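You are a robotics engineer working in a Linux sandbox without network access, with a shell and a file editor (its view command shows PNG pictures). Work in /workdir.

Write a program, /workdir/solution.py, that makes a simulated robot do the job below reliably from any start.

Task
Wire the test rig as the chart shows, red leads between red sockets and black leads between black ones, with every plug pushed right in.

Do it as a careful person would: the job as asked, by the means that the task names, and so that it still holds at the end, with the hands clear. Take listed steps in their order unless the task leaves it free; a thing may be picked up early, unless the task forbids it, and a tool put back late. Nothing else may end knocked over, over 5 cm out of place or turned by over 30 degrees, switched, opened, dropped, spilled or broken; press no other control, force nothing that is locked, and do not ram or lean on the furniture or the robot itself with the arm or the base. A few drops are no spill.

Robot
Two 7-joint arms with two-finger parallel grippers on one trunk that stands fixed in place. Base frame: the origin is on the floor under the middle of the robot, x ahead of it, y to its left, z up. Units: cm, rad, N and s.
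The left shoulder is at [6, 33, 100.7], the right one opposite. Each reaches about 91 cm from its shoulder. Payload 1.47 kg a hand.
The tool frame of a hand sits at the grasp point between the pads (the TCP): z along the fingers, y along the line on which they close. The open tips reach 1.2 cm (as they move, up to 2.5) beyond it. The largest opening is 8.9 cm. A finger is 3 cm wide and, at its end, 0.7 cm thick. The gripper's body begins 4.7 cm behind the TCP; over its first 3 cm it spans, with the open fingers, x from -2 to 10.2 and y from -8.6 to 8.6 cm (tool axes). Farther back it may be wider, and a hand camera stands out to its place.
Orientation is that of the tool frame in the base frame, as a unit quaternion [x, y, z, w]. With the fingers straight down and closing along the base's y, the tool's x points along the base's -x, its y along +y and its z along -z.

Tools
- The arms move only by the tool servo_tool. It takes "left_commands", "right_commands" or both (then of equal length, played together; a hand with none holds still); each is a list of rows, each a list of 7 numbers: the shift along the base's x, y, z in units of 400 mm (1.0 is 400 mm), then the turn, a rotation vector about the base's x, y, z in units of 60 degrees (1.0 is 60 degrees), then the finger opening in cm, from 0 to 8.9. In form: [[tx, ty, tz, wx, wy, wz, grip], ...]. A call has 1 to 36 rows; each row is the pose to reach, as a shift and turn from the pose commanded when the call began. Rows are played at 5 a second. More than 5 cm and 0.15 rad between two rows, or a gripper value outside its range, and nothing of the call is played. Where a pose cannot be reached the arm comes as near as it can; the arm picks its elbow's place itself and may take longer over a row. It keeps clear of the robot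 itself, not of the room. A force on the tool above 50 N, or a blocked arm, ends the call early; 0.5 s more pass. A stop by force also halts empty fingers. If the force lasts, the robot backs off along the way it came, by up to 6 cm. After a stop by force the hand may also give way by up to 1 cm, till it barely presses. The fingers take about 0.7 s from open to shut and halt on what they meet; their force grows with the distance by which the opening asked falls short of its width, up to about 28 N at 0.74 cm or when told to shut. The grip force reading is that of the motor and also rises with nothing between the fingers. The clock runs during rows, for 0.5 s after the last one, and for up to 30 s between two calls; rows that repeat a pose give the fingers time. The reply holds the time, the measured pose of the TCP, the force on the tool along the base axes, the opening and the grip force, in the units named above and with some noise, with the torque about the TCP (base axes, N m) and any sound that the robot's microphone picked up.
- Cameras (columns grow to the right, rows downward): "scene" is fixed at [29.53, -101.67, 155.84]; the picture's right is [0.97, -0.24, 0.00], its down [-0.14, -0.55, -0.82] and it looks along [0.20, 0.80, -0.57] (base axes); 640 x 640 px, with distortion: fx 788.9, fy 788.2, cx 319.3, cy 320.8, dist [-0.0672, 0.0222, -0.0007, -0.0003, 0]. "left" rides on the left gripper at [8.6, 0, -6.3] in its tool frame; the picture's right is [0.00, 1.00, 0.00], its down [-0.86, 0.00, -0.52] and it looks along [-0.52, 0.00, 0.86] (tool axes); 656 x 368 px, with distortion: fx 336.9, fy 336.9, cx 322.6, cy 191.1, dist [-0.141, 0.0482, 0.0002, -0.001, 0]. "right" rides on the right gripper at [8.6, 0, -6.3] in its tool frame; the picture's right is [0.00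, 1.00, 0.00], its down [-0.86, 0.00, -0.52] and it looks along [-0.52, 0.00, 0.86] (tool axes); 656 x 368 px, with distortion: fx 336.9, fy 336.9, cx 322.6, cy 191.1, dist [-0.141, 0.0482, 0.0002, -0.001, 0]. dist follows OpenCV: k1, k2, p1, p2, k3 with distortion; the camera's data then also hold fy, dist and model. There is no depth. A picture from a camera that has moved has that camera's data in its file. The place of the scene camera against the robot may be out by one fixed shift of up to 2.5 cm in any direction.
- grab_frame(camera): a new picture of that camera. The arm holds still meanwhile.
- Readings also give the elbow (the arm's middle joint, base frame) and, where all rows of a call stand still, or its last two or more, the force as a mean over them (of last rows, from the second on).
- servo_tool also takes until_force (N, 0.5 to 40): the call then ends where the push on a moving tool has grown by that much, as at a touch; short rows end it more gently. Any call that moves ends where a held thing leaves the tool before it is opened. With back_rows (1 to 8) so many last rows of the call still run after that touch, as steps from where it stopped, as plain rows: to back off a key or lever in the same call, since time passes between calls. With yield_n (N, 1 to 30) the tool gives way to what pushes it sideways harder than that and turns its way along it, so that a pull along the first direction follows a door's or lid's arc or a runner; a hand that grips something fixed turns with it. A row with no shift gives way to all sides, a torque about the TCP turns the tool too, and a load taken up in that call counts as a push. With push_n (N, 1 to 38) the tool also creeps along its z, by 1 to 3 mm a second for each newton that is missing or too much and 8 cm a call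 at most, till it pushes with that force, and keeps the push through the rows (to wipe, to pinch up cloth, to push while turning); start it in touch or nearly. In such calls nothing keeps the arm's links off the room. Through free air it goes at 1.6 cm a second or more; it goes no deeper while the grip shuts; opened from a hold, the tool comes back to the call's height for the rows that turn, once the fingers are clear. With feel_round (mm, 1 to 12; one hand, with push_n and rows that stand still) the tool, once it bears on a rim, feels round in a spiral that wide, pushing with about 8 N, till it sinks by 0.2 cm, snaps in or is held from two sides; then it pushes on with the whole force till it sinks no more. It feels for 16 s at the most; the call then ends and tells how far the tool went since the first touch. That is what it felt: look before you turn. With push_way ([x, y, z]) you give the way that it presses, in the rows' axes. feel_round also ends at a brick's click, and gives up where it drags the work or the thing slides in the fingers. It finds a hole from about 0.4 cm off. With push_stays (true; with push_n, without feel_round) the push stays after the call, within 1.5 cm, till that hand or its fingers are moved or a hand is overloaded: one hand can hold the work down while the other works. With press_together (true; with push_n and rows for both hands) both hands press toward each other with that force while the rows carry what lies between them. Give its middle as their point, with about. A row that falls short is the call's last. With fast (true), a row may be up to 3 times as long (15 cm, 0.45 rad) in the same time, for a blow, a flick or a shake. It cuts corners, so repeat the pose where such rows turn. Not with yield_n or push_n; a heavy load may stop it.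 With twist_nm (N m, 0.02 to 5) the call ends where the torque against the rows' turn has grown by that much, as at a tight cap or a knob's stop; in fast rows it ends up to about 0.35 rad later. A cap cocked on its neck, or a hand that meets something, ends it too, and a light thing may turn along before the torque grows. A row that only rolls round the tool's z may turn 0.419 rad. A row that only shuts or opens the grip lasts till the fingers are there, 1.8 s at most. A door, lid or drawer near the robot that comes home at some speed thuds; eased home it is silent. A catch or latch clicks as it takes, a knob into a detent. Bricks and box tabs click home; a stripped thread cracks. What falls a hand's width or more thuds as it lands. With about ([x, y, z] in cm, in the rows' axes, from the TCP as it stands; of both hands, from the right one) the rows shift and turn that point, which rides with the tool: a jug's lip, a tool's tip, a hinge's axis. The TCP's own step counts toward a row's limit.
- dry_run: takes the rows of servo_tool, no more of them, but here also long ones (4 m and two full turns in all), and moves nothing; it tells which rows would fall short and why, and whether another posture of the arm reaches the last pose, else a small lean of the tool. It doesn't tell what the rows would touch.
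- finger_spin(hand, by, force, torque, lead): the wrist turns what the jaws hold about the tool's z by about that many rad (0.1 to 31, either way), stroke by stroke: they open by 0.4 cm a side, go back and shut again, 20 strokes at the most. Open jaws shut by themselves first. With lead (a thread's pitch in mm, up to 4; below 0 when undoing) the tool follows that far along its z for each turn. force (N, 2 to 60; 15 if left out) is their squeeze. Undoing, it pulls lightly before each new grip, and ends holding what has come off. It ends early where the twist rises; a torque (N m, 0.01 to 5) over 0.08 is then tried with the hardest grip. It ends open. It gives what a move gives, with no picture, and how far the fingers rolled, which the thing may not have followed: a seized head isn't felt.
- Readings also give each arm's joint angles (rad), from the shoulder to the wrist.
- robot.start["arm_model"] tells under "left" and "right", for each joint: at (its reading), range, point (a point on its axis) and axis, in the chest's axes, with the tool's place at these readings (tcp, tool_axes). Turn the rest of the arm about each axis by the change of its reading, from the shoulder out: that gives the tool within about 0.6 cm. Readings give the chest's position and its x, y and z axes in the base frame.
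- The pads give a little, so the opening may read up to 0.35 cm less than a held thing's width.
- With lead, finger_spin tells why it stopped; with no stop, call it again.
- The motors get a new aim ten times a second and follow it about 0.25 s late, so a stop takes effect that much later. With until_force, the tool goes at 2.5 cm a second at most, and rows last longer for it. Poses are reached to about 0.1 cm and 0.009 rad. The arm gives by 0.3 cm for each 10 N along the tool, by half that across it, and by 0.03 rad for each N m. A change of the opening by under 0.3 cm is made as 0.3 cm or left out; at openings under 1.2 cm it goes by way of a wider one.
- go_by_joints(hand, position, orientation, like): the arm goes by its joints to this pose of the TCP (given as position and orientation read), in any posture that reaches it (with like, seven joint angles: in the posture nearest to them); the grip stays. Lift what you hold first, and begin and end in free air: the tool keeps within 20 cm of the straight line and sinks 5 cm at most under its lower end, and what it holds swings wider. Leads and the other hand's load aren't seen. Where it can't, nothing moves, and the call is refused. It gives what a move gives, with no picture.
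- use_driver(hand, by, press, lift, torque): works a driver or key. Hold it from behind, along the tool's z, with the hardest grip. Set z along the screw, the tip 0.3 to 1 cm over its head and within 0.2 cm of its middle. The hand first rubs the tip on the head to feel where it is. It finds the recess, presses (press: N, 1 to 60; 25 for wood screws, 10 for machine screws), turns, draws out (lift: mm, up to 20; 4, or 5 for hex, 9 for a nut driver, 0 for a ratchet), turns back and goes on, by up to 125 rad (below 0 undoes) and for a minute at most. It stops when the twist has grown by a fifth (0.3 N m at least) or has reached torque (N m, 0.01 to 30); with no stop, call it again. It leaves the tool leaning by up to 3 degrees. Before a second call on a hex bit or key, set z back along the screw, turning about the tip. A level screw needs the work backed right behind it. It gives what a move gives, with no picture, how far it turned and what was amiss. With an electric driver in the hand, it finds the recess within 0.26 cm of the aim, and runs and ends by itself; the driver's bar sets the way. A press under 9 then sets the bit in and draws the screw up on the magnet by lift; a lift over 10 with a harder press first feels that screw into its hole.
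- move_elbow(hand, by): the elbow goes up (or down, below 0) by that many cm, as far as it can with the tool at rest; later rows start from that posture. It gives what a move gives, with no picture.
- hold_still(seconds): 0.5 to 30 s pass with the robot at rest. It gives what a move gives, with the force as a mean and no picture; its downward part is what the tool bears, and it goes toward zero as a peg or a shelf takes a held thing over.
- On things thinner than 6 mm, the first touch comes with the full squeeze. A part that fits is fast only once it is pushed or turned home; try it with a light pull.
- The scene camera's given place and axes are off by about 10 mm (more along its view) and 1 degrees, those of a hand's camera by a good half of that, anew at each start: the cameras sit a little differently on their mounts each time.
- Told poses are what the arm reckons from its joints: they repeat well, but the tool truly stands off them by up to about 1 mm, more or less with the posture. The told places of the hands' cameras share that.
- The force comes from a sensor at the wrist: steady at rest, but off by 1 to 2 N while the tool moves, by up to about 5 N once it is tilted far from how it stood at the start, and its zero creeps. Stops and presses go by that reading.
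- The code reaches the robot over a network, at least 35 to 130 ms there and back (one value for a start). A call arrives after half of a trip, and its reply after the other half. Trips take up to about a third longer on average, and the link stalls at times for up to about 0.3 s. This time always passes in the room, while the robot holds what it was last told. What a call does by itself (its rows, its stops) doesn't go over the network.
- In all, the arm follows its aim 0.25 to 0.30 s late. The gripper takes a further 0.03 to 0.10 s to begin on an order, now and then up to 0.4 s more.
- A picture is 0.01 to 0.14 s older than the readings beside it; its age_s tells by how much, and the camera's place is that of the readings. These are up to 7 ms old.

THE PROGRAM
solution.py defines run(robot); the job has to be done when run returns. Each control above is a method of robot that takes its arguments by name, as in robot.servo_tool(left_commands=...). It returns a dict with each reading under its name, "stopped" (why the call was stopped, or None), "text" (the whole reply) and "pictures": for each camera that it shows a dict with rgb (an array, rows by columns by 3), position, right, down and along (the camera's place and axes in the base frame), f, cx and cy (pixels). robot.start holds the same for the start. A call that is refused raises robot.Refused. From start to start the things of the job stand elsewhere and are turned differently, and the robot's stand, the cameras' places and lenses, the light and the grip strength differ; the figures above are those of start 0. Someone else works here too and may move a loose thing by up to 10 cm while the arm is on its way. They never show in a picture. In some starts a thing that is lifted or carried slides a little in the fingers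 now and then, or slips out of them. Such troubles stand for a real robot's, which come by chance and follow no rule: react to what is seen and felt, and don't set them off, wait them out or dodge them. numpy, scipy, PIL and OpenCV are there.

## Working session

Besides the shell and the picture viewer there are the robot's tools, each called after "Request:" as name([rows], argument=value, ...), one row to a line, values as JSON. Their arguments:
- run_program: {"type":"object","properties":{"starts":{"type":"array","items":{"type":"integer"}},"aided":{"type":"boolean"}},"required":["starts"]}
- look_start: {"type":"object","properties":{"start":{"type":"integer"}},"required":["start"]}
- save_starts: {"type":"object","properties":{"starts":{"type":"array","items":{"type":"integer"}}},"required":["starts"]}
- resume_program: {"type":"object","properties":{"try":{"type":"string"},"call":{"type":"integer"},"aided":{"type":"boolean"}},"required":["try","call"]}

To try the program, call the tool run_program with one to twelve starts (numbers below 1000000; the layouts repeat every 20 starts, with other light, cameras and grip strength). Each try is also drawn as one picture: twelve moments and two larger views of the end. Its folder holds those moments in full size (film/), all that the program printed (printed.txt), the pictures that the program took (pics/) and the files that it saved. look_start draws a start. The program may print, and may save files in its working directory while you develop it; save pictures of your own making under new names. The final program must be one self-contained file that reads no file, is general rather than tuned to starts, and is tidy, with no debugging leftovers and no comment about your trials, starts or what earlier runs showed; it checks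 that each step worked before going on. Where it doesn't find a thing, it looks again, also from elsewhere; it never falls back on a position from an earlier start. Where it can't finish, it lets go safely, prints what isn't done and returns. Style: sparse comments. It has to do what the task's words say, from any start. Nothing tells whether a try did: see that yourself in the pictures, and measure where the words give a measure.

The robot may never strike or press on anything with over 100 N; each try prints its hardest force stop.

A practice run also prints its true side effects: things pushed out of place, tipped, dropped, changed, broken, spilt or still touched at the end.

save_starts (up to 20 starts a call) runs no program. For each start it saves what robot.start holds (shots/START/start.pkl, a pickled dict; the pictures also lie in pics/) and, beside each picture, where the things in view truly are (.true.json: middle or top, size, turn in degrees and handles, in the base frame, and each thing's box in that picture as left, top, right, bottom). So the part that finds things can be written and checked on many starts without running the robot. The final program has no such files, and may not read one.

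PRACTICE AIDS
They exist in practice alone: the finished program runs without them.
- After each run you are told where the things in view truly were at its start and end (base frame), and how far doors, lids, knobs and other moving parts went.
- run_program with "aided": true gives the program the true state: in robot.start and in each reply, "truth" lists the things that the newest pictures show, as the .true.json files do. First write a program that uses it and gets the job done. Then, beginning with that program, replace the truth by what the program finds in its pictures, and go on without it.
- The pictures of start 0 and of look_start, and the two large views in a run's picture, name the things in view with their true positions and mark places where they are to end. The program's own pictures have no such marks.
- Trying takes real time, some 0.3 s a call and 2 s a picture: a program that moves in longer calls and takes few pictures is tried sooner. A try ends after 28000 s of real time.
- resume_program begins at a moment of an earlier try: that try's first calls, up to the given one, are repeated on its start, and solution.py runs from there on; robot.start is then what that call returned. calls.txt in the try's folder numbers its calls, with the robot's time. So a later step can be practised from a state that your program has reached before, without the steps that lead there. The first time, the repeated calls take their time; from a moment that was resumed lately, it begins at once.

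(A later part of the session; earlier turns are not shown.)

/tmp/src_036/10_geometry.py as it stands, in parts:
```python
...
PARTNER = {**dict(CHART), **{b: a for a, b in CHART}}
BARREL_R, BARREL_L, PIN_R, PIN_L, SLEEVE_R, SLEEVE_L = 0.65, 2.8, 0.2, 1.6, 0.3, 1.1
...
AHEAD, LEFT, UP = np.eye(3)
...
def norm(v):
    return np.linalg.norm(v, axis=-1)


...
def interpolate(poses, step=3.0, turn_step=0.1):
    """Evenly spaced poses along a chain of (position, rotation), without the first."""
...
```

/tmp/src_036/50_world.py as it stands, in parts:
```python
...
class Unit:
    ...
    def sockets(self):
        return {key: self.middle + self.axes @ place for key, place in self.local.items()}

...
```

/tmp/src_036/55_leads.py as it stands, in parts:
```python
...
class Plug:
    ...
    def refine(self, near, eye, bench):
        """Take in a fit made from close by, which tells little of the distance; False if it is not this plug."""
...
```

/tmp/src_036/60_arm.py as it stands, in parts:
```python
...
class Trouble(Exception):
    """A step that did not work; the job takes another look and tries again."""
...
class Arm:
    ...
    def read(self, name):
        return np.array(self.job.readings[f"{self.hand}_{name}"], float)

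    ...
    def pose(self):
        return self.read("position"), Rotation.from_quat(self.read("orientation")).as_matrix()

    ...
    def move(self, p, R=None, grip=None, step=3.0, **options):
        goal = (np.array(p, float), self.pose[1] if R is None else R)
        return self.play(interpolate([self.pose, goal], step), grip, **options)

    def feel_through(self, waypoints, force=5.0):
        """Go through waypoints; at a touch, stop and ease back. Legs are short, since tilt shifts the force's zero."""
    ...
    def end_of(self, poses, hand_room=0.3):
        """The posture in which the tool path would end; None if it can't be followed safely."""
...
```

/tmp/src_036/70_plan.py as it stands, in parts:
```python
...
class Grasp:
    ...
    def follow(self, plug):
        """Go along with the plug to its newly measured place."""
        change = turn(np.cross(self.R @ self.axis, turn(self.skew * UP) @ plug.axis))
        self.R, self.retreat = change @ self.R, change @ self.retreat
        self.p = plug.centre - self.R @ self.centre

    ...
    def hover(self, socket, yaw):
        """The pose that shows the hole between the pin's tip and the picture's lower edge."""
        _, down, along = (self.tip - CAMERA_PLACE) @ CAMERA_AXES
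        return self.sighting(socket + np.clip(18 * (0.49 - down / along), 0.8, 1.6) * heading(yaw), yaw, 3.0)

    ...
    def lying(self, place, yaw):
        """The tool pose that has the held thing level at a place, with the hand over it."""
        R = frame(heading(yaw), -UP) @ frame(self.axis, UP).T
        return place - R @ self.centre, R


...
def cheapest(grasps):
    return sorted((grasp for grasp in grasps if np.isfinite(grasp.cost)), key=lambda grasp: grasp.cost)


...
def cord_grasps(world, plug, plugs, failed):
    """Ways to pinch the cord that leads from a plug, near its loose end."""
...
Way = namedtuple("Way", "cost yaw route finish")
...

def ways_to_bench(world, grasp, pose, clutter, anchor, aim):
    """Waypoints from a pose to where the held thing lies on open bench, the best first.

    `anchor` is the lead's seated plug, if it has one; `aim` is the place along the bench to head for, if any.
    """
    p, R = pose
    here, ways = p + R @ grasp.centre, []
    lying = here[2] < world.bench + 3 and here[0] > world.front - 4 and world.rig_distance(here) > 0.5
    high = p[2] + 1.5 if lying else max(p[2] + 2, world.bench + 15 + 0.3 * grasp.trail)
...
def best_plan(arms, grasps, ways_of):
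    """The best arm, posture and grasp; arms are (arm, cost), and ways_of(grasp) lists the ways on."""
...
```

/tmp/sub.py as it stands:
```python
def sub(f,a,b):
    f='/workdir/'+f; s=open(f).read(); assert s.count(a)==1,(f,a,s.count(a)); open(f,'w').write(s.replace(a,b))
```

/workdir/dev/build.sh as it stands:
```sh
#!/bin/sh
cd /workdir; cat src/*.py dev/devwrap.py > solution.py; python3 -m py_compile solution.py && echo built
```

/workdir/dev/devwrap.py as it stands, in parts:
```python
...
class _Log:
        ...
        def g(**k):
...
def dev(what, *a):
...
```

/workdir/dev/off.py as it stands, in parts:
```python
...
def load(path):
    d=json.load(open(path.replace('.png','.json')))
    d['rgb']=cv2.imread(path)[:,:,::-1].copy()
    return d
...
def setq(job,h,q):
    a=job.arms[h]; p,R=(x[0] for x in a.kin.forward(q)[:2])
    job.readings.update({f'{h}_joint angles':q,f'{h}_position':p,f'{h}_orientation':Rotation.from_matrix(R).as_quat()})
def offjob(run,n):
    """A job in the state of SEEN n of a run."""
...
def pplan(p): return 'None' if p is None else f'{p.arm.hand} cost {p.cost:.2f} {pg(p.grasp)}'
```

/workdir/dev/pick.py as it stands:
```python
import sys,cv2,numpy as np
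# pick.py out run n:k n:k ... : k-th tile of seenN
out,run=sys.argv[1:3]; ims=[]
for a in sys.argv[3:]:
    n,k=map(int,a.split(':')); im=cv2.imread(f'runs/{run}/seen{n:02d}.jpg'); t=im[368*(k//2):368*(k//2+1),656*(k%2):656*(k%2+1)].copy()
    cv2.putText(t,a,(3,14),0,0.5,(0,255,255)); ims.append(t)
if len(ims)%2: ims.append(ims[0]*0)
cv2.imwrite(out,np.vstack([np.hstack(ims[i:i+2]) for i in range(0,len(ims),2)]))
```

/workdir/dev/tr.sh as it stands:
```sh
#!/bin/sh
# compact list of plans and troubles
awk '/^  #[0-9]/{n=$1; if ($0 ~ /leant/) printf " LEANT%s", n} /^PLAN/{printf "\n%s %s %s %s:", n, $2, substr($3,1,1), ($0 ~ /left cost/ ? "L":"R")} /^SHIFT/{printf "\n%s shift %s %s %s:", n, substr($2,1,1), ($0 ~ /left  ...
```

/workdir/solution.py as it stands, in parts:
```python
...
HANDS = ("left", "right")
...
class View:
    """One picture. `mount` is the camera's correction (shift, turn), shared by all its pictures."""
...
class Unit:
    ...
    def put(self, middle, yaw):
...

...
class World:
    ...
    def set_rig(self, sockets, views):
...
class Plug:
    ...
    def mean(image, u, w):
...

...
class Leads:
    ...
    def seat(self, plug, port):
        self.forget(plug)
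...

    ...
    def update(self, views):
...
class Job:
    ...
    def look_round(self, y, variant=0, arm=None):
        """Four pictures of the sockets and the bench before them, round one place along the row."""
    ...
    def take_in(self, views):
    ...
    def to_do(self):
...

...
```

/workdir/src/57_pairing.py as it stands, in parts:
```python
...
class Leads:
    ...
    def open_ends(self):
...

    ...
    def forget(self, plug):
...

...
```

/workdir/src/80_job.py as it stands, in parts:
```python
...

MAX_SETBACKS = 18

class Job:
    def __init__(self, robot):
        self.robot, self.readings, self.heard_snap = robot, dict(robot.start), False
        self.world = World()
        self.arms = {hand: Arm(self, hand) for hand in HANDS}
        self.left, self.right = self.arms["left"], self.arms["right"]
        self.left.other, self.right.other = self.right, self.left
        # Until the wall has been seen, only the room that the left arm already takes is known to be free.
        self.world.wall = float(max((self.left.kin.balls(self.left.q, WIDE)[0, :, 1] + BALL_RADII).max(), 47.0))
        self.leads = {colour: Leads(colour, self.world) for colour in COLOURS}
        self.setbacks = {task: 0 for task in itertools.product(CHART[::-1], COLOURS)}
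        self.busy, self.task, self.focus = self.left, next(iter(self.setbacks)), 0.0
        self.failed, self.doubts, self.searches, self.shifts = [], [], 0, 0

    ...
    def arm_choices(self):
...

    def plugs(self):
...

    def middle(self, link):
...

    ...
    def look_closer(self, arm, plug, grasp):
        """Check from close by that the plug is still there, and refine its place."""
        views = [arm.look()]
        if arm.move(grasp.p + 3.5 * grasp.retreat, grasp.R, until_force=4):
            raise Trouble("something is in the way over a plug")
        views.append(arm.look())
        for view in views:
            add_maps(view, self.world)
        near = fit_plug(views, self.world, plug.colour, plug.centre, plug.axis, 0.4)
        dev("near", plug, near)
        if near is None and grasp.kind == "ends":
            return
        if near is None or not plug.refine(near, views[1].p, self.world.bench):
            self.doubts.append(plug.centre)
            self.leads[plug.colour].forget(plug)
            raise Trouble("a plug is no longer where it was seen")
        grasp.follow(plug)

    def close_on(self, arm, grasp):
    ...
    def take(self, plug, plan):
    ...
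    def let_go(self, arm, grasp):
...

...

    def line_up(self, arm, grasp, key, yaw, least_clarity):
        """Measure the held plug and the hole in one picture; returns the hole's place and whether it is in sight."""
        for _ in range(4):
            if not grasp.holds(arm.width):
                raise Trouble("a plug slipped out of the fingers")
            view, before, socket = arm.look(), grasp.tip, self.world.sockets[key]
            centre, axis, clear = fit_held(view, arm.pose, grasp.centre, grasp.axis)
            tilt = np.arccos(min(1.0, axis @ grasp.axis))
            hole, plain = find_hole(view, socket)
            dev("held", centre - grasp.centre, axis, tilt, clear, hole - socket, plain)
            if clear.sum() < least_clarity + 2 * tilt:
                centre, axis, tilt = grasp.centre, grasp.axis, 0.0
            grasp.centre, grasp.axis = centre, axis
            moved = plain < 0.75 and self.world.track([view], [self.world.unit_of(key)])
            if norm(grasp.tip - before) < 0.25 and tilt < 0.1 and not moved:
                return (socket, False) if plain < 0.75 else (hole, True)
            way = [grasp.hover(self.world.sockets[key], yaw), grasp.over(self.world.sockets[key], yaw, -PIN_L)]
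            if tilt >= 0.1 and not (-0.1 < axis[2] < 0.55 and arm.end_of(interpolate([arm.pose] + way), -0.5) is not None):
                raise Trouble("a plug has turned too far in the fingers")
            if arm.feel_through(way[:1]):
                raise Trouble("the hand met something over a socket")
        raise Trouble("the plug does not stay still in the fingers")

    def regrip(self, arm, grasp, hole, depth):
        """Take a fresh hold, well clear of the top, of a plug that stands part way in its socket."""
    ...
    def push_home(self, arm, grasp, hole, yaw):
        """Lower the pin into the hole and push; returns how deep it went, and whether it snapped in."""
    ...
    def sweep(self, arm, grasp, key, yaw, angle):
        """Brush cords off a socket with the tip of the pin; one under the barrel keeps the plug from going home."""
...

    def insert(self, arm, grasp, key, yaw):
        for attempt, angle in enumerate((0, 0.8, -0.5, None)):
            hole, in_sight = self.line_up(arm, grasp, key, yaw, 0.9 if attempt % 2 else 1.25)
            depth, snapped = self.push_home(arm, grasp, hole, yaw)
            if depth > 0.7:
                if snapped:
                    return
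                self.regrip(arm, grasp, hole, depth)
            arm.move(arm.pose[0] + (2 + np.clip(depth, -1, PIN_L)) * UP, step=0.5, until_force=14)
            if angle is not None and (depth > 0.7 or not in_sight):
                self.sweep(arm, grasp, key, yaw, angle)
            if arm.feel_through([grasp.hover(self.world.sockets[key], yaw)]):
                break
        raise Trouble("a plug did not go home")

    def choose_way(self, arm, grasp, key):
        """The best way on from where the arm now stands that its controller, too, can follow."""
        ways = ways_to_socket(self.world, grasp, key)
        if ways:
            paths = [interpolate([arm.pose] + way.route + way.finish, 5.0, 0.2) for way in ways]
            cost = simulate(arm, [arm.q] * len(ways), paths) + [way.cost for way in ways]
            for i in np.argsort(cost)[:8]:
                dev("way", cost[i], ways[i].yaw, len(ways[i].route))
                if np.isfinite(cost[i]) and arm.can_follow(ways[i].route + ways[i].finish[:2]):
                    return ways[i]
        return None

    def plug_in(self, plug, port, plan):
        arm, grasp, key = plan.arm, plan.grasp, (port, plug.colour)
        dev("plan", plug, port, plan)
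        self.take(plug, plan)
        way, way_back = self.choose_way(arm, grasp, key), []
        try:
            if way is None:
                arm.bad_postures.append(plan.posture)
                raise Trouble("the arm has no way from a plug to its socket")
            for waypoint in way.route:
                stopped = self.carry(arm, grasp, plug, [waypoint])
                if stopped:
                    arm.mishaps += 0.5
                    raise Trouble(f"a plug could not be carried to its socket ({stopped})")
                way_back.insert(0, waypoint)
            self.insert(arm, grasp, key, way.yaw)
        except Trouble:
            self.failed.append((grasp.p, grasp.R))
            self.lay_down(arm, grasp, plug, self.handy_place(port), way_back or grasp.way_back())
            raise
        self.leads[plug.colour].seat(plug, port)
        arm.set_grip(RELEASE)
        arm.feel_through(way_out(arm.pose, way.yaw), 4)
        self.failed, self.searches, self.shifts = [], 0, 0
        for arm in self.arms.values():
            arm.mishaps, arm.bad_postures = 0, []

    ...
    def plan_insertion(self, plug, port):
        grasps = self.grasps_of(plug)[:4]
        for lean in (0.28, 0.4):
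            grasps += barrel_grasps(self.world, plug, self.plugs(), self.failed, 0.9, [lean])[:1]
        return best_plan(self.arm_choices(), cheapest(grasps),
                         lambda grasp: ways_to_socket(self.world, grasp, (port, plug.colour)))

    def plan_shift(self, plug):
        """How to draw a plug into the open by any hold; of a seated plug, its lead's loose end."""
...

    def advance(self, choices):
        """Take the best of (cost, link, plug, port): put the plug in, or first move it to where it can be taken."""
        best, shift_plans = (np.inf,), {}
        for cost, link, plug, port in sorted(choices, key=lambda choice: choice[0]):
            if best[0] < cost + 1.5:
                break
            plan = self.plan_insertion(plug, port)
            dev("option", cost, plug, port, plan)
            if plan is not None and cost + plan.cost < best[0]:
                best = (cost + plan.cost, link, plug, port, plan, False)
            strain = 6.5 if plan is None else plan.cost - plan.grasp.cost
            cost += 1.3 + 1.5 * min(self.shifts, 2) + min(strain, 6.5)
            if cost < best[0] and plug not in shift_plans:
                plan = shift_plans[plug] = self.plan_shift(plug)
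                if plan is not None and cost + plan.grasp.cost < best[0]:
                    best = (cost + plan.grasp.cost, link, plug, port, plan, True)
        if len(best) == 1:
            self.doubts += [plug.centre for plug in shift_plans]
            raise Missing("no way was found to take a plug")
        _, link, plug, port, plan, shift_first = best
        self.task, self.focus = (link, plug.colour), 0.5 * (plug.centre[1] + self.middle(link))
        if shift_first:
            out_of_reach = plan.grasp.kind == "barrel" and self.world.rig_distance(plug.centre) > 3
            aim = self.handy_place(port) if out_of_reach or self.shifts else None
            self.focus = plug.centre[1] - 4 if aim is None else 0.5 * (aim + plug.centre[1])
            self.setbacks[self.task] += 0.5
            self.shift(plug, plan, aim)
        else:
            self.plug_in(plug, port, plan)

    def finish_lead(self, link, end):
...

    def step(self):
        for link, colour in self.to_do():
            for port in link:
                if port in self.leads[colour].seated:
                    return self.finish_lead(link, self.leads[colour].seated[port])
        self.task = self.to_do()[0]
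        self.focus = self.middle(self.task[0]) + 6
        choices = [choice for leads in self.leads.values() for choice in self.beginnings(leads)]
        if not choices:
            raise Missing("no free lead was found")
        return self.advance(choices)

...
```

```bash
cd /workdir; cat > /tmp/e2.py <<'E'
exec(open('/tmp/sub.py').read())
f='src/80_job.py'
s=open(f).read()
a=s.index("    def insert(self"); b=s.index("    def choose_way(")
s=s[:a]+'''    def cords_over(self, key, reach):
        """The plugs of finished leads whose cords pass within reach of a socket."""
        return [plug for leads in self.leads.values() for plug in leads.seated.values()
                if plug not in leads.open_ends() and plug.cord is not None
                and (norm((plug.cord - self.world.sockets[key]) * [1, 1, 0.5]) < reach).any()]

    def insert(self, arm, grasp, key, yaw):
        covered, angles = self.cords_over(key, 1.0), itertools.cycle((0, 0.8, -0.5))
        for least_clarity in (1.25, 0.9, 1.25, 0.9):
            if covered:
                self.line_up(arm, grasp, key, yaw, least_clarity)
                self.sweep(arm, grasp, key, yaw, next(angles))
                self.hover(arm, grasp, key, yaw)
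            hole, in_sight = self.line_up(arm, grasp, key, yaw, least_clarity)
            depth, snapped = self.push_home(arm, grasp, hole, yaw)
            if depth > 0.7 and snapped:
                return
            self.blocked, covered = key, depth > 0.7 or not in_sight
            if depth > 0.7:
                self.regrip(arm, grasp, hole, depth)
            arm.move(arm.pose[0] + (2 + np.clip(depth, -1, PIN_L)) * UP, step=0.5, until_force=14)
            self.hover(arm, grasp, key, yaw)
        raise Trouble("a plug did not go home")

'''+s[b:]
open(f,'w').write(s)
sub(f,'''            if arm.feel_through(way[:1]):
                raise Trouble("the hand met something over a socket")
''','''            self.hover(arm, grasp, key, yaw)
''')
sub(f,'''    def line_up(self''','''    def hover(self, arm, grasp, key, yaw):
        if arm.feel_through([grasp.hover(self.world.sockets[key], yaw)]):
            raise Trouble("the hand met something over a socket")

    def line_up(self''')
sub(f,"self.failed, self.doubts, self.searches, self.shifts = [], [], 0, 0","self.failed, self.doubts, self.searches, self.shifts, self.blocked = [], [], 0, 0, None")
sub(f,"self.failed, self.searches, self.shifts = [], 0, 0","self.failed, self.searches, self.shifts, self.blocked = [], 0, 0, None")
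sub(f,'''        return best_plan(self.arm_choices(), cheapest(grasps),
                         lambda grasp: [Way(0, 0, [(grasp.p + 2 * grasp.retreat, grasp.R)],
                                            [(grasp.p + 3 * grasp.retreat + 5 * UP, grasp.R)])])
''','''        return best_plan(self.arm_choices(), cheapest(grasps), ways_up)
''')
sub(f,'''    def advance(self''','''    def uncover(self, key):
        """Take a finished lead that lies over a socket by its middle and lay it to the front; False if there is none."""
        world = self.world
        owners = {grasp: plug for plug in self.cords_over(key, 3.0)
                  for grasp in cord_grasps(world, plug, self.plugs(), self.failed) if grasp.trail > 15}
        plan = best_plan(self.arm_choices(), cheapest(owners)[:6], ways_up)
        if plan is None:
            return False
        arm, plug = plan.arm, owners[plan.grasp]
        dev("shift", plug, plan)
        self.take(plug, plan)
        for waypoint in way_to_front(world, plan.grasp, self.middle((plug.port, PARTNER[plug.port]))):
            if arm.end_of(interpolate([arm.pose, waypoint])) is None or arm.feel_through([waypoint], 3):
                break
        self.let_go(arm, plan.grasp)
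        return True

    def advance(self''')
sub(f,'''    def step(self):
''','''    def step(self):
        key, self.blocked = self.blocked, None
        if key is not None and self.uncover(key):
            return
''')
sub(f,'''                    return self.finish_lead(link, self.leads[colour].seated[port])
''','''                    self.finish_lead(link, self.leads[colour].seated[port])
                    return
''')
sub(f,"        return self.advance(choices)","        self.advance(choices)")
sub(f,'''        if near is None and grasp.kind == "ends":
            return
        if near is None or not plug.refine(near, views[1].p, self.world.bench):
            self.doubts.append(plug.centre)
            self.leads[plug.colour].forget(plug)
            raise Trouble("a plug is no longer where it was seen")
        grasp.follow(plug)
''','''        found_twice = any(norm(plug.centre - spot) < 0.5 for spot in self.doubts) and plug.score > 0.7
        if near is not None and plug.refine(near, views[1].p, self.world.bench):
            grasp.follow(plug)
        elif not (found_twice or (near is None and grasp.kind == "ends")):
            self.doubts.append(plug.centre)
            self.leads[plug.colour].forget(plug)
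            raise Trouble("a plug is no longer where it was seen")
''')
sub(f,"MAX_SETBACKS = 18","MAX_SETBACKS = 28")
f='src/70_plan.py'
sub(f,'''def ways_to_bench(''','''def ways_up(grasp):
    return [Way(0, 0, [(grasp.p + 2 * grasp.retreat, grasp.R)], [(grasp.p + 3 * grasp.retreat + 5 * UP, grasp.R)])]


def way_to_front(world, grasp, y):
    """Waypoints that take the middle of a finished lead over the plugs and down before the rig."""
    held = grasp.R @ grasp.centre
    high = max(grasp.p[2] + held[2] + 1, max(socket[2] for socket in world.sockets.values()) + 5)
    places = [np.r_[(grasp.p + held)[:2], high], (world.row - 9, y, high), (world.row - 12, y, world.bench + 4)]
    return [(place - held, grasp.R) for place in places]


def ways_to_bench(''')
E
python /tmp/e2.py; grep -n "CORD_LENGTH *[,=]" src/5*.py | head -3; cat dev/probe_only.py; grep -n "^SEEN 1[6-9]\|^SEEN 2[01]" -B1 runs/036_start149/log.txt | cut -c1-80; sed -n 640,650p runs/036_start149/calls.txt | cut -c1-120; ls runs/036_start149 | head -8
```

```text
src/55_leads.py:3:CORD_LENGTH, CORD_STEP = 40.0, 0.8
_init = Job.__init__
def _only(self, robot):
    _init(self, robot)
    for task in self.setbacks:
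        if task != (("OUT", "IN"), "black"): self.setbacks[task] = 99
    self.task = (("OUT", "IN"), "black")
    self.setbacks[self.task] = 5
Job.__init__ = _only
_beg = Job.beginnings
def _begin(self, leads):
    k = int(self.robot.start['pictures']['scene']['f'] * 10) % 3
    for c in _beg(self, leads):
        if c[1] == CHART[0] and leads.colour == 'black': yield c
Job.beginnings = _begin
_verdict = lambda robot: ' | '.join(l.strip()[:70] for l in open('log.txt') if l.startswith(('GUARD', 'TRACK', 'PUSHED', 'OUT-', 'The ', 'SHIFT'))) + ' '.join(l.split()[2] for l in open('log.txt') if l.startswith('DRAWN'))
835-ARCH red IN [('OUT', 0.21)] OK
836:SEEN 16 views 4 bench 73.95
--
1024-ARCH black HIGH [] NOT FOLLOWED
1025:SEEN 17 views 4 bench 73.95
--
1162-ARCH black HIGH [] NOT FOLLOWED
1163:SEEN 18 views 4 bench 73.95
--
1190-  #780 look left 837_left.png
1191:SEEN 19 views 4 bench 73.95
--
1218-  #801 look left 859_left.png
1219:SEEN 20 views 4 bench 73.95
--
1366-ARCH red IN [('OUT', 0.18)] OK
1367:SEEN 21 views 4 bench 73.95
640 1586.6 s servo_tool
641 1593.0 s servo_tool
642 1594.1 s servo_tool
643 1596.8 s servo_tool
644 1597.7 s servo_tool
645 1603.0 s servo_tool
646 1607.7 s servo_tool
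647 1610.2 s go_by_joints
648 1611.5 s go_by_joints
649 1611.5 s grab_frame
650 1613.5 s servo_tool
calls.txt
film
film.png
log.txt
pics
printed.txt
seen01.jpg
seen01.pkl
```

```bash
cd /workdir; sed -n 1018,1023p runs/036_start149/log.txt | cut -c1-70; sed -n 1025,1032p runs/036_start149/log.txt | cut -c1-150; sed -n 652,657p runs/036_start149/calls.txt; cat > dev/probe_resume.py <<'E'
_RUN, _N, _BLOCKED = '036_start149', 17, ('IN', 'black')
_init = Job.__init__
def _resume(self, robot):
    S = int(_RUN.split('start')[-1])
    base = _pickle.load(open(f'/workdir/shots/{S % 20}/start.pkl', 'rb'))
    for k in ('arm_model', 'chest position'): robot.start.setdefault(k, base[k])
    robot.start.update(robot.hold_still(seconds=0.5))
    _init(self, robot)
Job.__init__ = _resume
def _survey(job):
    import json
    run = '/workdir/runs/' + _RUN; st = _pickle.load(open(run + '/state.pkl', 'rb')); d = _pickle.load(open(f'{run}/seen{_N:02d}.pkl', 'rb'))
    L = open(run + '/log.txt').read().splitlines(); i = [k for k, l in enumerate(L) if l.startswith('SEEN 1 ')][0]
    views = []
    for f in [run + '/pics/' + l.split()[-1] for l in L[:i] if ' look ' in l][-8:]:
        p = json.load(open(f.replace('.png', '.json'))); p['rgb'] = cv2.imread(f)[:, :, ::-1].copy(); h = 'left' if 'left' in f[-9:] else 'right'
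        views.append(View(p, st['mounts'][h], h, 8.9))
    w = job.world; w.wall = st['wall']; w.set_rig(st['sockets'], views)
    for b in w.units:
        pl = np.array([d['sockets'][k] for k in b.local]); side = pl[0] - pl[-1]; b.put(pl.mean(0), np.arctan2(-side[0], side[1])); w.sockets.update(b.sockets())
    for h in HANDS: job.arms[h].parked = d['parked'][h]; job.arms[h].mount[:] = st['mounts'][h]
    for c, E in d['leads'].items():
        by = {}
        for e in E:
            p = Plug(c, e['centre'], e['axis'], e['score']); job.leads[c].loose.append(p); by[e['id']] = p
            if e['port']: job.leads[c].seat(p, e['port'])
            p.cord = e['cord']
        for e in E: by[e['id']].mate = by.get(e['mate']); by[e['id']].surety = 3
    job.busy = max(job.arms.values(), key=lambda a: norm(a.q - a.parked))
    job.blocked = _BLOCKED; job.task = job.to_do()[0]; job.focus = job.middle(job.task[0])
    dev('survey', job, None)
    job.take_in(job.look_round(job.focus))
Job.survey = _survey
E
sh dev/build.sh; cat dev/probe_resume.py >> solution.py; python -m py_compile solution.py; python dev/pick.py v/b.png 036_start149 17:1 17:2 17:0 17:3
```

```text
  #652 servo left n4  t1615.2 real3198 p[33.69, 11.53, 101.88] F[-0.4,
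  #653 look left 707_left.png
  #654 servo left n5  t1617.1 real3200 p[22.72, 10.28, 100.61] F[-0.3,
  #655 look left 709_left.png
ARCH red OUT [('IN', 0.2)] OK
ARCH red LOW [] NOT FOLLOWED
SEEN 17 views 4 bench 73.95
      0  b[28.98 21.49 74.58][-0.9   0.42 -0.07]0.89 mate 1 3.1 cord 51 gap 11.2 
      1  b[25.9   8.95 74.5 ][-0.72 -0.69  0.01]0.84 mate 0 3.1 cord 51 gap 14.1 
   option 7.46 IN b[28.98 21.49 74.58][-0.9   0.42 -0.07]0.89 right cost 3.17 grasp 0.23 barrel retreat [-0.07  0.03  1.  
   option 7.66 IN b[25.9   8.95 74.5 ][-0.72 -0.69  0.01]0.84 right cost 2.75 grasp 0.66 barrel retreat [0.01 0.01 1.  ] a
   option 8.66 OUT b[28.98 21.49 74.58][-0.9   0.42 -0.07]0.89 right cost 4.76 grasp 0.23 barrel retreat [-0.07  0.03  1.  
   option 8.86 OUT b[25.9   8.95 74.5 ][-0.72 -0.69  0.01]0.84 right cost 4.64 grasp 0.66 barrel retreat [0.01 0.01 1.  ] a
PLAN IN b[25.9   8.95 74.5 ][-0.72 -0.69  0.01]0.84 right cost 2.75 grasp 0.66 barrel retreat [0.01 0.01 1.  ] axis [-0.98  0.    0.18] centre [-0.5  
652 1615.2 s servo_tool
653 1615.2 s grab_frame
654 1617.1 s servo_tool
655 1617.2 s grab_frame
656 1646.5 s servo_tool
657 1647.6 s servo_tool
built
```

View /workdir/v/b.png

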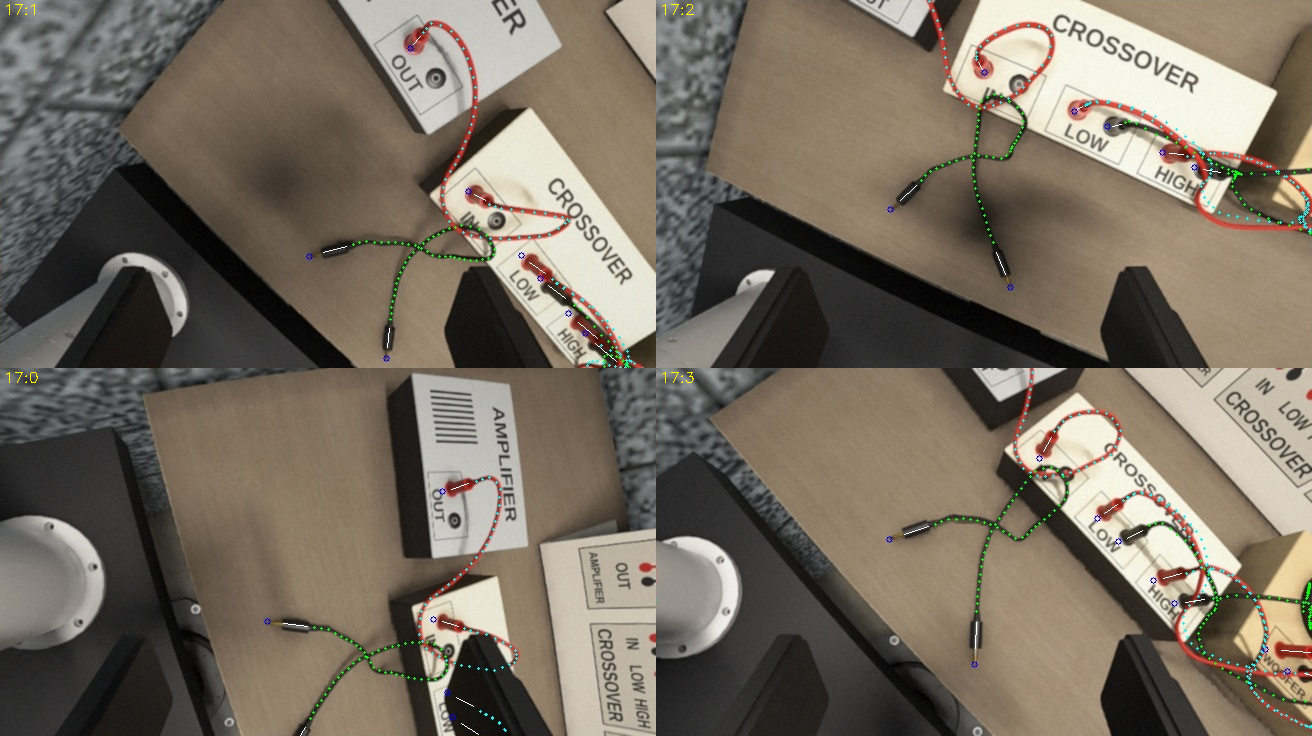

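```bash
cd /workdir; export OMP_NUM_THREADS=1 OPENBLAS_NUM_THREADS=1; cat > /tmp/u.py <<'E'
exec(open('/workdir/dev/off.py').read())
for run,n,key in (('036_start149',17,('IN','black')),('036_start149',20,('IN','black')),('036_start153',3,('WOOFER','red')),('036_start159',8,('WOOFER','black')),('036_start145',11,('HIGH','black')),('027_start114',8,('WOOFER','black'))):
    job,st=offjob('runs/'+run,n); w=job.world; t=time.time()
    owners={g:p for p in job.cords_over(key,3.0) for g in cord_grasps(w,p,job.plugs(),[]) if g.trail>15}
    plan=best_plan(job.arm_choices(),cheapest(owners)[:6],ways_up)
    print(run,len(owners),pplan(plan),plan and plan.grasp.p-w.sockets[key],'%.1f s'%(time.time()-t))
    if plan:
        p=owners[plan.grasp]; way=way_to_front(w,plan.grasp,job.middle((p.port,PARTNER[p.port]))); setq(job,plan.arm.hand,plan.posture)
        print('   ',[x[0] for x in way],[plan.arm.end_of(interpolate([plan.arm.pose,(plan.grasp.p,plan.grasp.R)]+way[:k+1]),-0.3) is not None for k in range(3)])
E
python /tmp/u.py
```

```text
036_start149 20 right cost 6.35 cord 4.03 retreat [-0.47  0.09  0.88] axis [1. 0. 0.] centre [-0.5  -0.    1.52] open 3.0 trail 15 [0.07 7.35 2.5 ] 2.1 s
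    [array([43.54, 21.82, 88.26]), array([34.05, 23.3 , 88.26]), array([31.05, 23.3 , 79.49])] [False, False, False]
036_start149 6 left cost 7.49 cord 7.25 retreat [-0.23  0.27  0.93] axis [ 1. -0.  0.] centre [-0.5   0.    1.52] open 3.0 trail 17 [-0.45 -0.84  3.  ] 2.1 s
    [array([43.02, 13.63, 88.33]), array([34.3 , 23.  , 88.33]), array([31.3 , 23.  , 79.55])] [False, False, False]
036_start153 4 right cost 3.93 cord 3.36 retreat [-0.28 -0.51  0.81] axis [ 1. -0.  0.] centre [-0.5  -0.    1.52] open 3.0 trail 15 [1.43 2.48 3.35] 1.3 s
    [array([ 46.41, -11.93,  88.33]), array([ 38.18, -15.77,  88.33]), array([ 35.18, -15.77,  79.57])] [True, True, True]
036_start159 5 right cost 4.67 cord 4.21 retreat [ 0.25 -0.72  0.65] axis [ 1. -0.  0.] centre [-0.5   0.    1.52] open 3.0 trail 15 [2.31 5.29 5.69] 1.4 s
    [array([ 50.95, -12.45,  88.46]), array([ 38.66, -16.91,  88.46]), array([ 35.66, -16.91,  79.38])] [True, False, False]
036_start145 5 right cost 8.47 cord 7.51 retreat [ 0.17 -0.91  0.38] axis [1. 0. 0.] centre [-0.5  -0.    1.52] open 3.0 trail 15 [0.24 0.62 5.9 ] 1.4 s
    [array([50.71,  1.52, 87.6 ]), array([41.33, -1.28, 87.6 ]), array([38.33, -1.28, 78.8 ])] [False, False, False]
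027_start114 12 right cost 7.40 cord 6.96 retreat [ 0.03 -0.42  0.91] axis [-1. -0. -0.] centre [-0.5   0.    1.52] open 3.0 trail 17 [3.06 7.46 7.02] 3.7 s
    [array([66.35, -0.35, 89.87]), array([55.98, -7.1 , 89.87]), array([52.98, -7.1 , 79.21])] [True, True, False]
```

```bash
cd /workdir; export OMP_NUM_THREADS=1 OPENBLAS_NUM_THREADS=1; cat > /tmp/e3.py <<'E'
exec(open('/tmp/sub.py').read())
f='src/70_plan.py'
s=open(f).read()
a=s.index("def way_to_front("); b=s.index("def ways_to_bench(")
s=s[:a]+'''def way_to_front(world, grasp, y):
    """The way that takes the middle of a finished lead over the plugs and down before the rig."""
    high = max(grasp.p[2] + 1, max(socket[2] for socket in world.sockets.values()) + 6.5)
    along = grasp.R @ grasp.axis
    yaw = np.arctan2(along[1], 0.5 * along[0])
    route = [grasp.lying(np.array([world.row - back, y, z]), yaw) for back, z in ((9, high - 1.5), (12, world.bench + 4))]
    return Way(0, 0, [(np.r_[grasp.p[:2], high], grasp.R)] + route, [])


'''+s[b:]
open(f,'w').write(s)
f='src/80_job.py'
s=open(f).read()
a=s.index("    def uncover("); b=s.index("    def advance(")
s=s[:a]+'''    def uncover(self, key):
        """Take a finished lead that lies over a socket by its middle and lay it to the front; False if there is none."""
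        owners, ways = {}, {}
        for plug in self.cords_over(key, 3.0):
            for grasp in cord_grasps(self.world, plug, self.plugs(), self.failed):
                if grasp.trail > 15:
                    owners[grasp] = plug
                    ways[grasp] = way_to_front(self.world, grasp, self.middle((plug.port, PARTNER[plug.port])))
        plan = best_plan(self.arm_choices(), cheapest(ways)[:8], lambda grasp: [ways[grasp]])
        if plan is None:
            return False
        dev("shift", owners[plan.grasp], plan)
        self.take(owners[plan.grasp], plan)
        plan.arm.feel_through(ways[plan.grasp].route, 3)
        self.let_go(plan.arm, plan.grasp)
        return True

'''+s[b:]
open(f,'w').write(s)
sub(f,'''        return best_plan(self.arm_choices(), cheapest(grasps), ways_up)
''','''        return best_plan(self.arm_choices(), cheapest(grasps), lambda grasp: [way_up(grasp)])
''')
sub('src/70_plan.py','''def ways_up(grasp):
    return [Way(0, 0, [(grasp.p + 2 * grasp.retreat, grasp.R)], [(grasp.p + 3 * grasp.retreat + 5 * UP, grasp.R)])]
''','''def way_up(grasp):
    return Way(0, 0, [(grasp.p + 2 * grasp.retreat, grasp.R), (grasp.p + 3 * grasp.retreat + 5 * UP, grasp.R)], [])
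''')
E
python /tmp/e3.py; cat > /tmp/u.py <<'E'
exec(open('/workdir/dev/off.py').read())
def take(self,plug,plan): print('  ',pplan(plan),plan.grasp.p-self.world.sockets[key]); raise Trouble
Job.take=take
for run,n,key in (('036_start149',17,('IN','black')),('036_start149',20,('IN','black')),('036_start153',3,('WOOFER','red')),('036_start159',8,('WOOFER','black')),('036_start145',11,('HIGH','black')),('027_start114',8,('WOOFER','black'))):
    job,st=offjob('runs/'+run,n); w=job.world; t=time.time()
    try: print(job.uncover(key))
    except Trouble: pass
    print(run,'%.1f s'%(time.time()-t))
E
python /tmp/u.py; sh dev/build.sh; cat dev/probe_resume.py >> solution.py; python -m py_compile solution.py
```

```text
   right cost 6.61 cord 4.03 retreat [-0.47  0.09  0.88] axis [1. 0. 0.] centre [-0.5  -0.    1.52] open 3.0 trail 15 [0.07 7.35 2.5 ]
036_start149 2.0 s
   left cost 7.62 cord 7.25 retreat [-0.23  0.27  0.93] axis [ 1. -0.  0.] centre [-0.5   0.    1.52] open 3.0 trail 17 [-0.45 -0.84  3.  ]
036_start149 1.7 s
   right cost 4.06 cord 3.36 retreat [-0.28 -0.51  0.81] axis [ 1. -0.  0.] centre [-0.5  -0.    1.52] open 3.0 trail 15 [1.43 2.48 3.35]
036_start153 1.2 s
   right cost 5.07 cord 4.21 retreat [ 0.25 -0.72  0.65] axis [ 1. -0.  0.] centre [-0.5   0.    1.52] open 3.0 trail 15 [2.31 5.29 5.69]
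036_start159 1.4 s
   right cost 8.77 cord 7.51 retreat [ 0.17 -0.91  0.38] axis [1. 0. 0.] centre [-0.5  -0.    1.52] open 3.0 trail 15 [0.24 0.62 5.9 ]
036_start145 1.4 s
   right cost 7.52 cord 6.96 retreat [ 0.03 -0.42  0.91] axis [-1. -0. -0.] centre [-0.5   0.    1.52] open 3.0 trail 17 [3.06 7.46 7.02]
027_start114 4.1 s
built
```

Request:
resume_program(try="036_start149", call=655, aided=true)

```text
start 149: the program ran to its end; ended at 2010 s after 181 calls; force stops 0; side effects: none; picture: runs/037_start149/film.png
truly, at the start (base frame, cm): red test lead middle [30.3, 17.0, 74.6]; red banana plug middle [25.6, 29.2, 74.6], turned -163.0 degrees; red banana plug middle [29.5, 29.1, 74.6], turned -164.0 degrees; black test lead middle [36.0, 16.5, 74.4]; black banana plug middle [37.1, 28.9, 74.6], turned 171.0 degrees; black banana plug middle [40.2, 28.5, 74.6], turned 167.0 degrees; red test lead middle [34.6, -10.5, 74.3]; red banana plug middle [32.7, 2.0, 74.6], turned 69.0 degrees; red banana plug middle [36.9, 1.9, 74.6], turned 177.0 degrees; black test lead middle [22.9, -4.5, 74.3]; black banana plug middle [25.0, 8.0, 74.6], turned -19.0 degrees; black banana plug middle [29.0, 6.6, 74.6], turned 162.0 degrees; red test lead middle [22.1, -33.6, 74.2]; red banana plug middle [24.6, -21.2, 74.6], turned -22.0 degrees; red banana plug middle [28.5, -22.8, 74.6], turned -22.0 degrees; black test lead middle [35.2, -27.5, 74.3]
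truly, at the end (base frame, cm): red test lead middle [46.2, 21.7, 82.6]; red banana plug middle [48.1, 31.4, 81.3], turned 92.0 degrees; red banana plug middle [43.5, 17.9, 80.8], turned 10.0 degrees; black test lead middle [43.3, 18.0, 83.5]; black banana plug middle [47.6, 28.0, 81.3], turned -136.0 degrees; black banana plug middle [43.5, 14.5, 80.8], turned 166.0 degrees; red test lead middle [42.9, -5.2, 83.9]; red banana plug middle [43.4, 8.8, 80.8], turned 62.0 degrees; red banana plug middle [46.3, -13.8, 82.8], turned 0.0 degrees; black test lead middle [43.5, -8.5, 82.8]; black banana plug middle [43.3, 5.4, 80.8], turned 62.0 degrees; black banana plug middle [46.4, -17.2, 82.8], turned -47.0 degrees; red test lead middle [43.9, -15.5, 83.7]; red banana plug middle [43.2, -0.1, 80.8], turned 52.0 degrees; red banana plug middle [46.6, -27.3, 82.8], turned 7.0 degrees; black test lead middle [48.6, -16.2, 89.6]
verdict ok heights known 10 pushes 4 shifts 1 strokes 6 leant 0 troubles 0 guards 0 drawn 0
```

```bash
cd /workdir; sh dev/tr.sh 037_start149 | cut -c1-200; grep -A14 "^SHIFT" runs/037_start149/log.txt | cut -c1-130; python dev/pick.py v/b.png 037_start149 1:2 2:2 3:2 4:2
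```

```text
 s1
#10 shift r R cord: s2
#35 IN b R: 1.29~~~ 1.60! s3
#101 OUT b R: 1.25~~~ 1.69! s4 s5 s6
SHIFT r[43.52 17.87 81.14][-0. -0. -1.]0.87 right cost 6.61 grasp 4.03 cord retreat [-0.47  0.09  0.88] axis [1. 0. 0.] centre [-0
  #11 servo left n11  t1635.5 real16 p[43.97, 31.91, 136.66] F[-1.5, 0.8, 0.6] w8.84 q[-0.12 -0.8   0.08  2.05  0.11  0.86  0.74] 
  #12 servo right n1  t1636.5 real16 p[44.06, -40.98, 136.62] F[-0.8, 0.6, 1.4] w3.04 q[ 0.28 -0.82 -0.29  2.02 -0.22  0.87 -0.  ]
  #13 go_by right n0  t1638.7 real17 p[52.65, -22.68, 128.66] F[-0.8, 0.9, 1.6] w3.04 q[ 0.33 -0.42  0.04  1.88 -0.44  1.    0.31]
  #14 go_by right n0  t1640.0 real17 p[54.27, -4.25, 116.25] F[-1.0, 1.2, 1.0] w3.04 q[ 0.39 -0.02  0.35  1.73 -0.68  1.13  0.64] 
  #15 go_by right n0  t1642.1 real18 p[48.56, 11.5, 103.01] F[-0.8, 0.7, 1.4] w3.04 q[ 0.52  0.38  0.6   1.57 -0.89  1.26  0.95] d
  #16 go_by right n0  t1643.3 real19 p[38.47, 22.76, 91.87] F[-0.9, 0.7, 1.2] w3.04 q[ 0.61  0.76  0.87  1.42 -1.09  1.36  1.26] d
  #17 servo right n10 {'until_force': 3} t1649.5 real22 p[43.64, 21.77, 82.07] F[-1.0, 0.6, 2.1] w3.04 q[ 0.57  0.91  0.78  1.43 -
TOUCH True [-0.19  0.12  1.  ]
  #18 servo right n1  t1651.2 real23 p[43.53, 21.89, 82.17] F[-0.9, 0.7, 1.5] w3.04 q[ 0.58  0.91  0.78  1.43 -1.21  1.19  1.3 ]  
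  #19 servo right n1  t1652.5 real25 p[43.6, 21.94, 82.34] F[-0.2, 0.4, 4.5] w0.28 q[ 0.58  0.91  0.79  1.43 -1.21  1.2   1.3 ]   
  #20 servo right n4 {'until_force': 3} t1653.5 real27 p[43.49, 21.89, 82.37] F[-1.1, 1.2, 2.1] w0.28 q[ 0.58  0.91  0.78  1.43 -1
  #21 servo right n1 {'until_force': 3} t1654.4 real29 p[43.62, 21.85, 82.38] F[-0.8, 0.6, 1.3] w0.28 q[ 0.58  0.91  0.78  1.43 -1
  #22 servo right n1  t1655.7 real30 p[43.65, 21.9, 82.34] F[-0.9, 0.6, 1.3] w3.0 q[ 0.58  0.91  0.78  1.42 -1.21  1.19  1.29]   
  #23 servo right n2 {'until_force': 5} t1658.3 real31 p[42.0, 22.21, 87.09] F[-1.0, 0.5, 1.5] w3.0 q[ 0.58  0.83  0.82  1.43 -1.1
```

View /workdir/v/b.png

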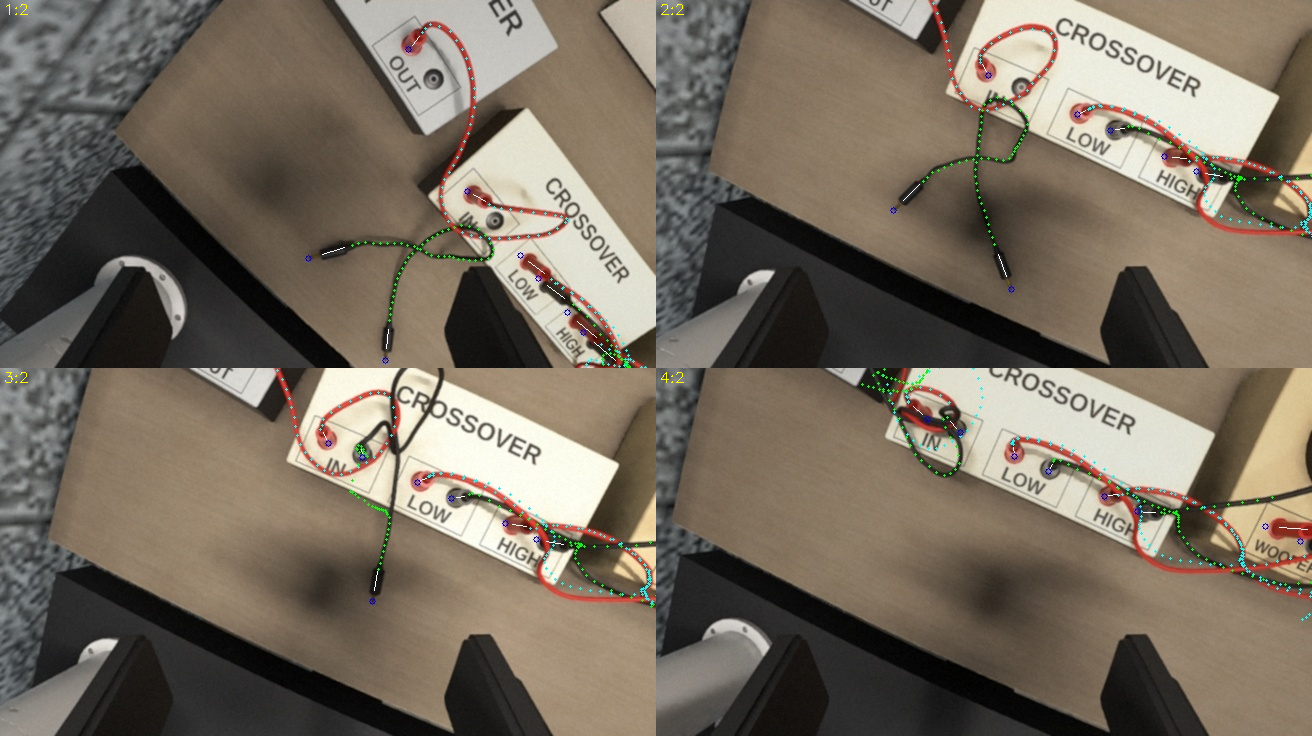

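```bash
cd /workdir; cat > /tmp/e4.py <<'E'
exec(open('/tmp/sub.py').read())
sub('src/80_job.py','''        plan.arm.feel_through(ways[plan.grasp].route, 3)
''','''        plan.arm.move(plan.arm.pose[0] + 0.6 * UP, until_force=8)
        plan.arm.feel_through(ways[plan.grasp].route, 3.5)
''')
E
python /tmp/e4.py; sh dev/build.sh; cat dev/probe_resume.py >> solution.py; python -m py_compile solution.py
```

```text
built
```

Request:
resume_program(try="036_start149", call=655, aided=true)

```text
start 149: the program ran to its end; ended at 2189 s after 268 calls; force stops 0; side effects: none; picture: runs/038_start149/film.png
truly, at the start (base frame, cm): red test lead middle [30.3, 17.0, 74.6]; red banana plug middle [25.6, 29.2, 74.6], turned -163.0 degrees; red banana plug middle [29.5, 29.1, 74.6], turned -164.0 degrees; black test lead middle [36.0, 16.5, 74.4]; black banana plug middle [37.1, 28.9, 74.6], turned 171.0 degrees; black banana plug middle [40.2, 28.5, 74.6], turned 167.0 degrees; red test lead middle [34.6, -10.5, 74.3]; red banana plug middle [32.7, 2.0, 74.6], turned 69.0 degrees; red banana plug middle [36.9, 1.9, 74.6], turned 177.0 degrees; black test lead middle [22.9, -4.5, 74.3]; black banana plug middle [25.0, 8.0, 74.6], turned -19.0 degrees; black banana plug middle [29.0, 6.6, 74.6], turned 162.0 degrees; red test lead middle [22.1, -33.6, 74.2]; red banana plug middle [24.6, -21.2, 74.6], turned -22.0 degrees; red banana plug middle [28.5, -22.8, 74.6], turned -22.0 degrees; black test lead middle [35.2, -27.5, 74.3]
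truly, at the end (base frame, cm): red test lead middle [45.2, 19.6, 84.7]; red banana plug middle [48.1, 31.4, 81.4], turned 93.0 degrees; red banana plug middle [43.5, 17.9, 80.8], turned 11.0 degrees; black test lead middle [44.2, 18.5, 83.1]; black banana plug middle [43.5, 14.5, 80.8], turned 152.0 degrees; black banana plug middle [47.5, 28.0, 81.3], turned 91.0 degrees; red test lead middle [42.9, -5.2, 83.9]; red banana plug middle [43.4, 8.8, 80.8], turned 61.0 degrees; red banana plug middle [46.3, -13.8, 82.8], turned 0.0 degrees; black test lead middle [43.5, -8.5, 82.8]; black banana plug middle [43.3, 5.4, 80.8], turned 61.0 degrees; black banana plug middle [46.4, -17.2, 82.8], turned -47.0 degrees; red test lead middle [43.9, -15.4, 83.7]; red banana plug middle [43.2, -0.1, 80.8], turned 52.0 degrees; red banana plug middle [46.6, -27.3, 82.8], turned 7.0 degrees; black test lead middle [48.6, -16.2, 89.6]
verdict ok heights known 10 pushes 5 shifts 1 strokes 12 leant 0 troubles 1 guards 3 drawn 0
```

```bash
cd /workdir; sh dev/tr.sh 038_start149 | cut -c1-200; grep -A19 "^SHIFT" runs/038_start149/log.txt | tail -12 | cut -c1-110; python dev/pick.py v/b.png 038_start149 1:2 2:2 3:2 4:2
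```

```text
 s1
#10 shift r R cord: s2
#39 IN b R: 1.44! s3
#73 OUT b R: 1.20~~~~ 1.34~~~~ 1.28~~~~ [#202 a plug has turned too far in the fingers] s4
#214 OUT b R: 1.67! s5 s6 s7
TOUCH True [-0.26  0.12  1.  ]
  #18 servo right n1  t1651.6 real38 p[43.62, 21.85, 82.04] F[-0.6, 0.6, 1.7] w3.04 q[ 0.59  0.9   0.76  1.43 
  #19 servo right n1  t1652.8 real41 p[43.7, 21.92, 82.35] F[0.3, 0.7, 6.0] w0.28 q[ 0.59  0.9   0.76  1.43 -1
  #20 servo right n1 {'until_force': 8} t1654.5 real45 p[43.65, 21.89, 82.78] F[-1.0, 0.7, 1.5] w0.28 q[ 0.59 
  #21 servo right n4 {'until_force': 3.5} t1657.4 real52 p[43.43, 21.84, 88.17] F[-0.9, 0.4, 1.1] w0.28 q[ 0.5
  #22 servo right n7 {'until_force': 3.5} t1661.1 real61 p[36.98, 22.96, 88.25] F[0.8, 1.4, 0.7] w0.28 q[ 0.45
  #23 servo right n4 {'until_force': 3.5} t1663.4 real66 p[38.74, 22.63, 88.19] F[-0.8, 0.2, 1.4] w0.28 q[ 0.4
  #24 servo right n1  t1664.5 real68 p[38.74, 22.63, 88.18] F[-0.9, 0.2, 1.3] w3.0 q[ 0.48  0.83  0.93  1.42 -
  #25 servo right n1 {'until_force': 5.0} t1665.4 real69 p[38.74, 22.63, 88.18] F[-0.7, 0.5, 1.5] w3.0 q[ 0.48
  #26 servo right n4 {'until_force': 5.0} t1668.2 real70 p[38.69, 22.58, 93.47] F[-0.9, 0.6, 1.2] w3.0 q[ 0.49
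  #27 go_by right n0  t1669.8 real72 p[49.04, 11.15, 103.16] F[-1.1, 0.7, 1.5] w3.0 q[ 0.41  0.38  0.64  1.52 
  #28 go_by right n0  t1671.9 real73 p[55.11, -4.64, 115.3] F[-0.8, 0.7, 1.7] w3.0 q[ 0.26 -0.    0.41  1.68 -
```

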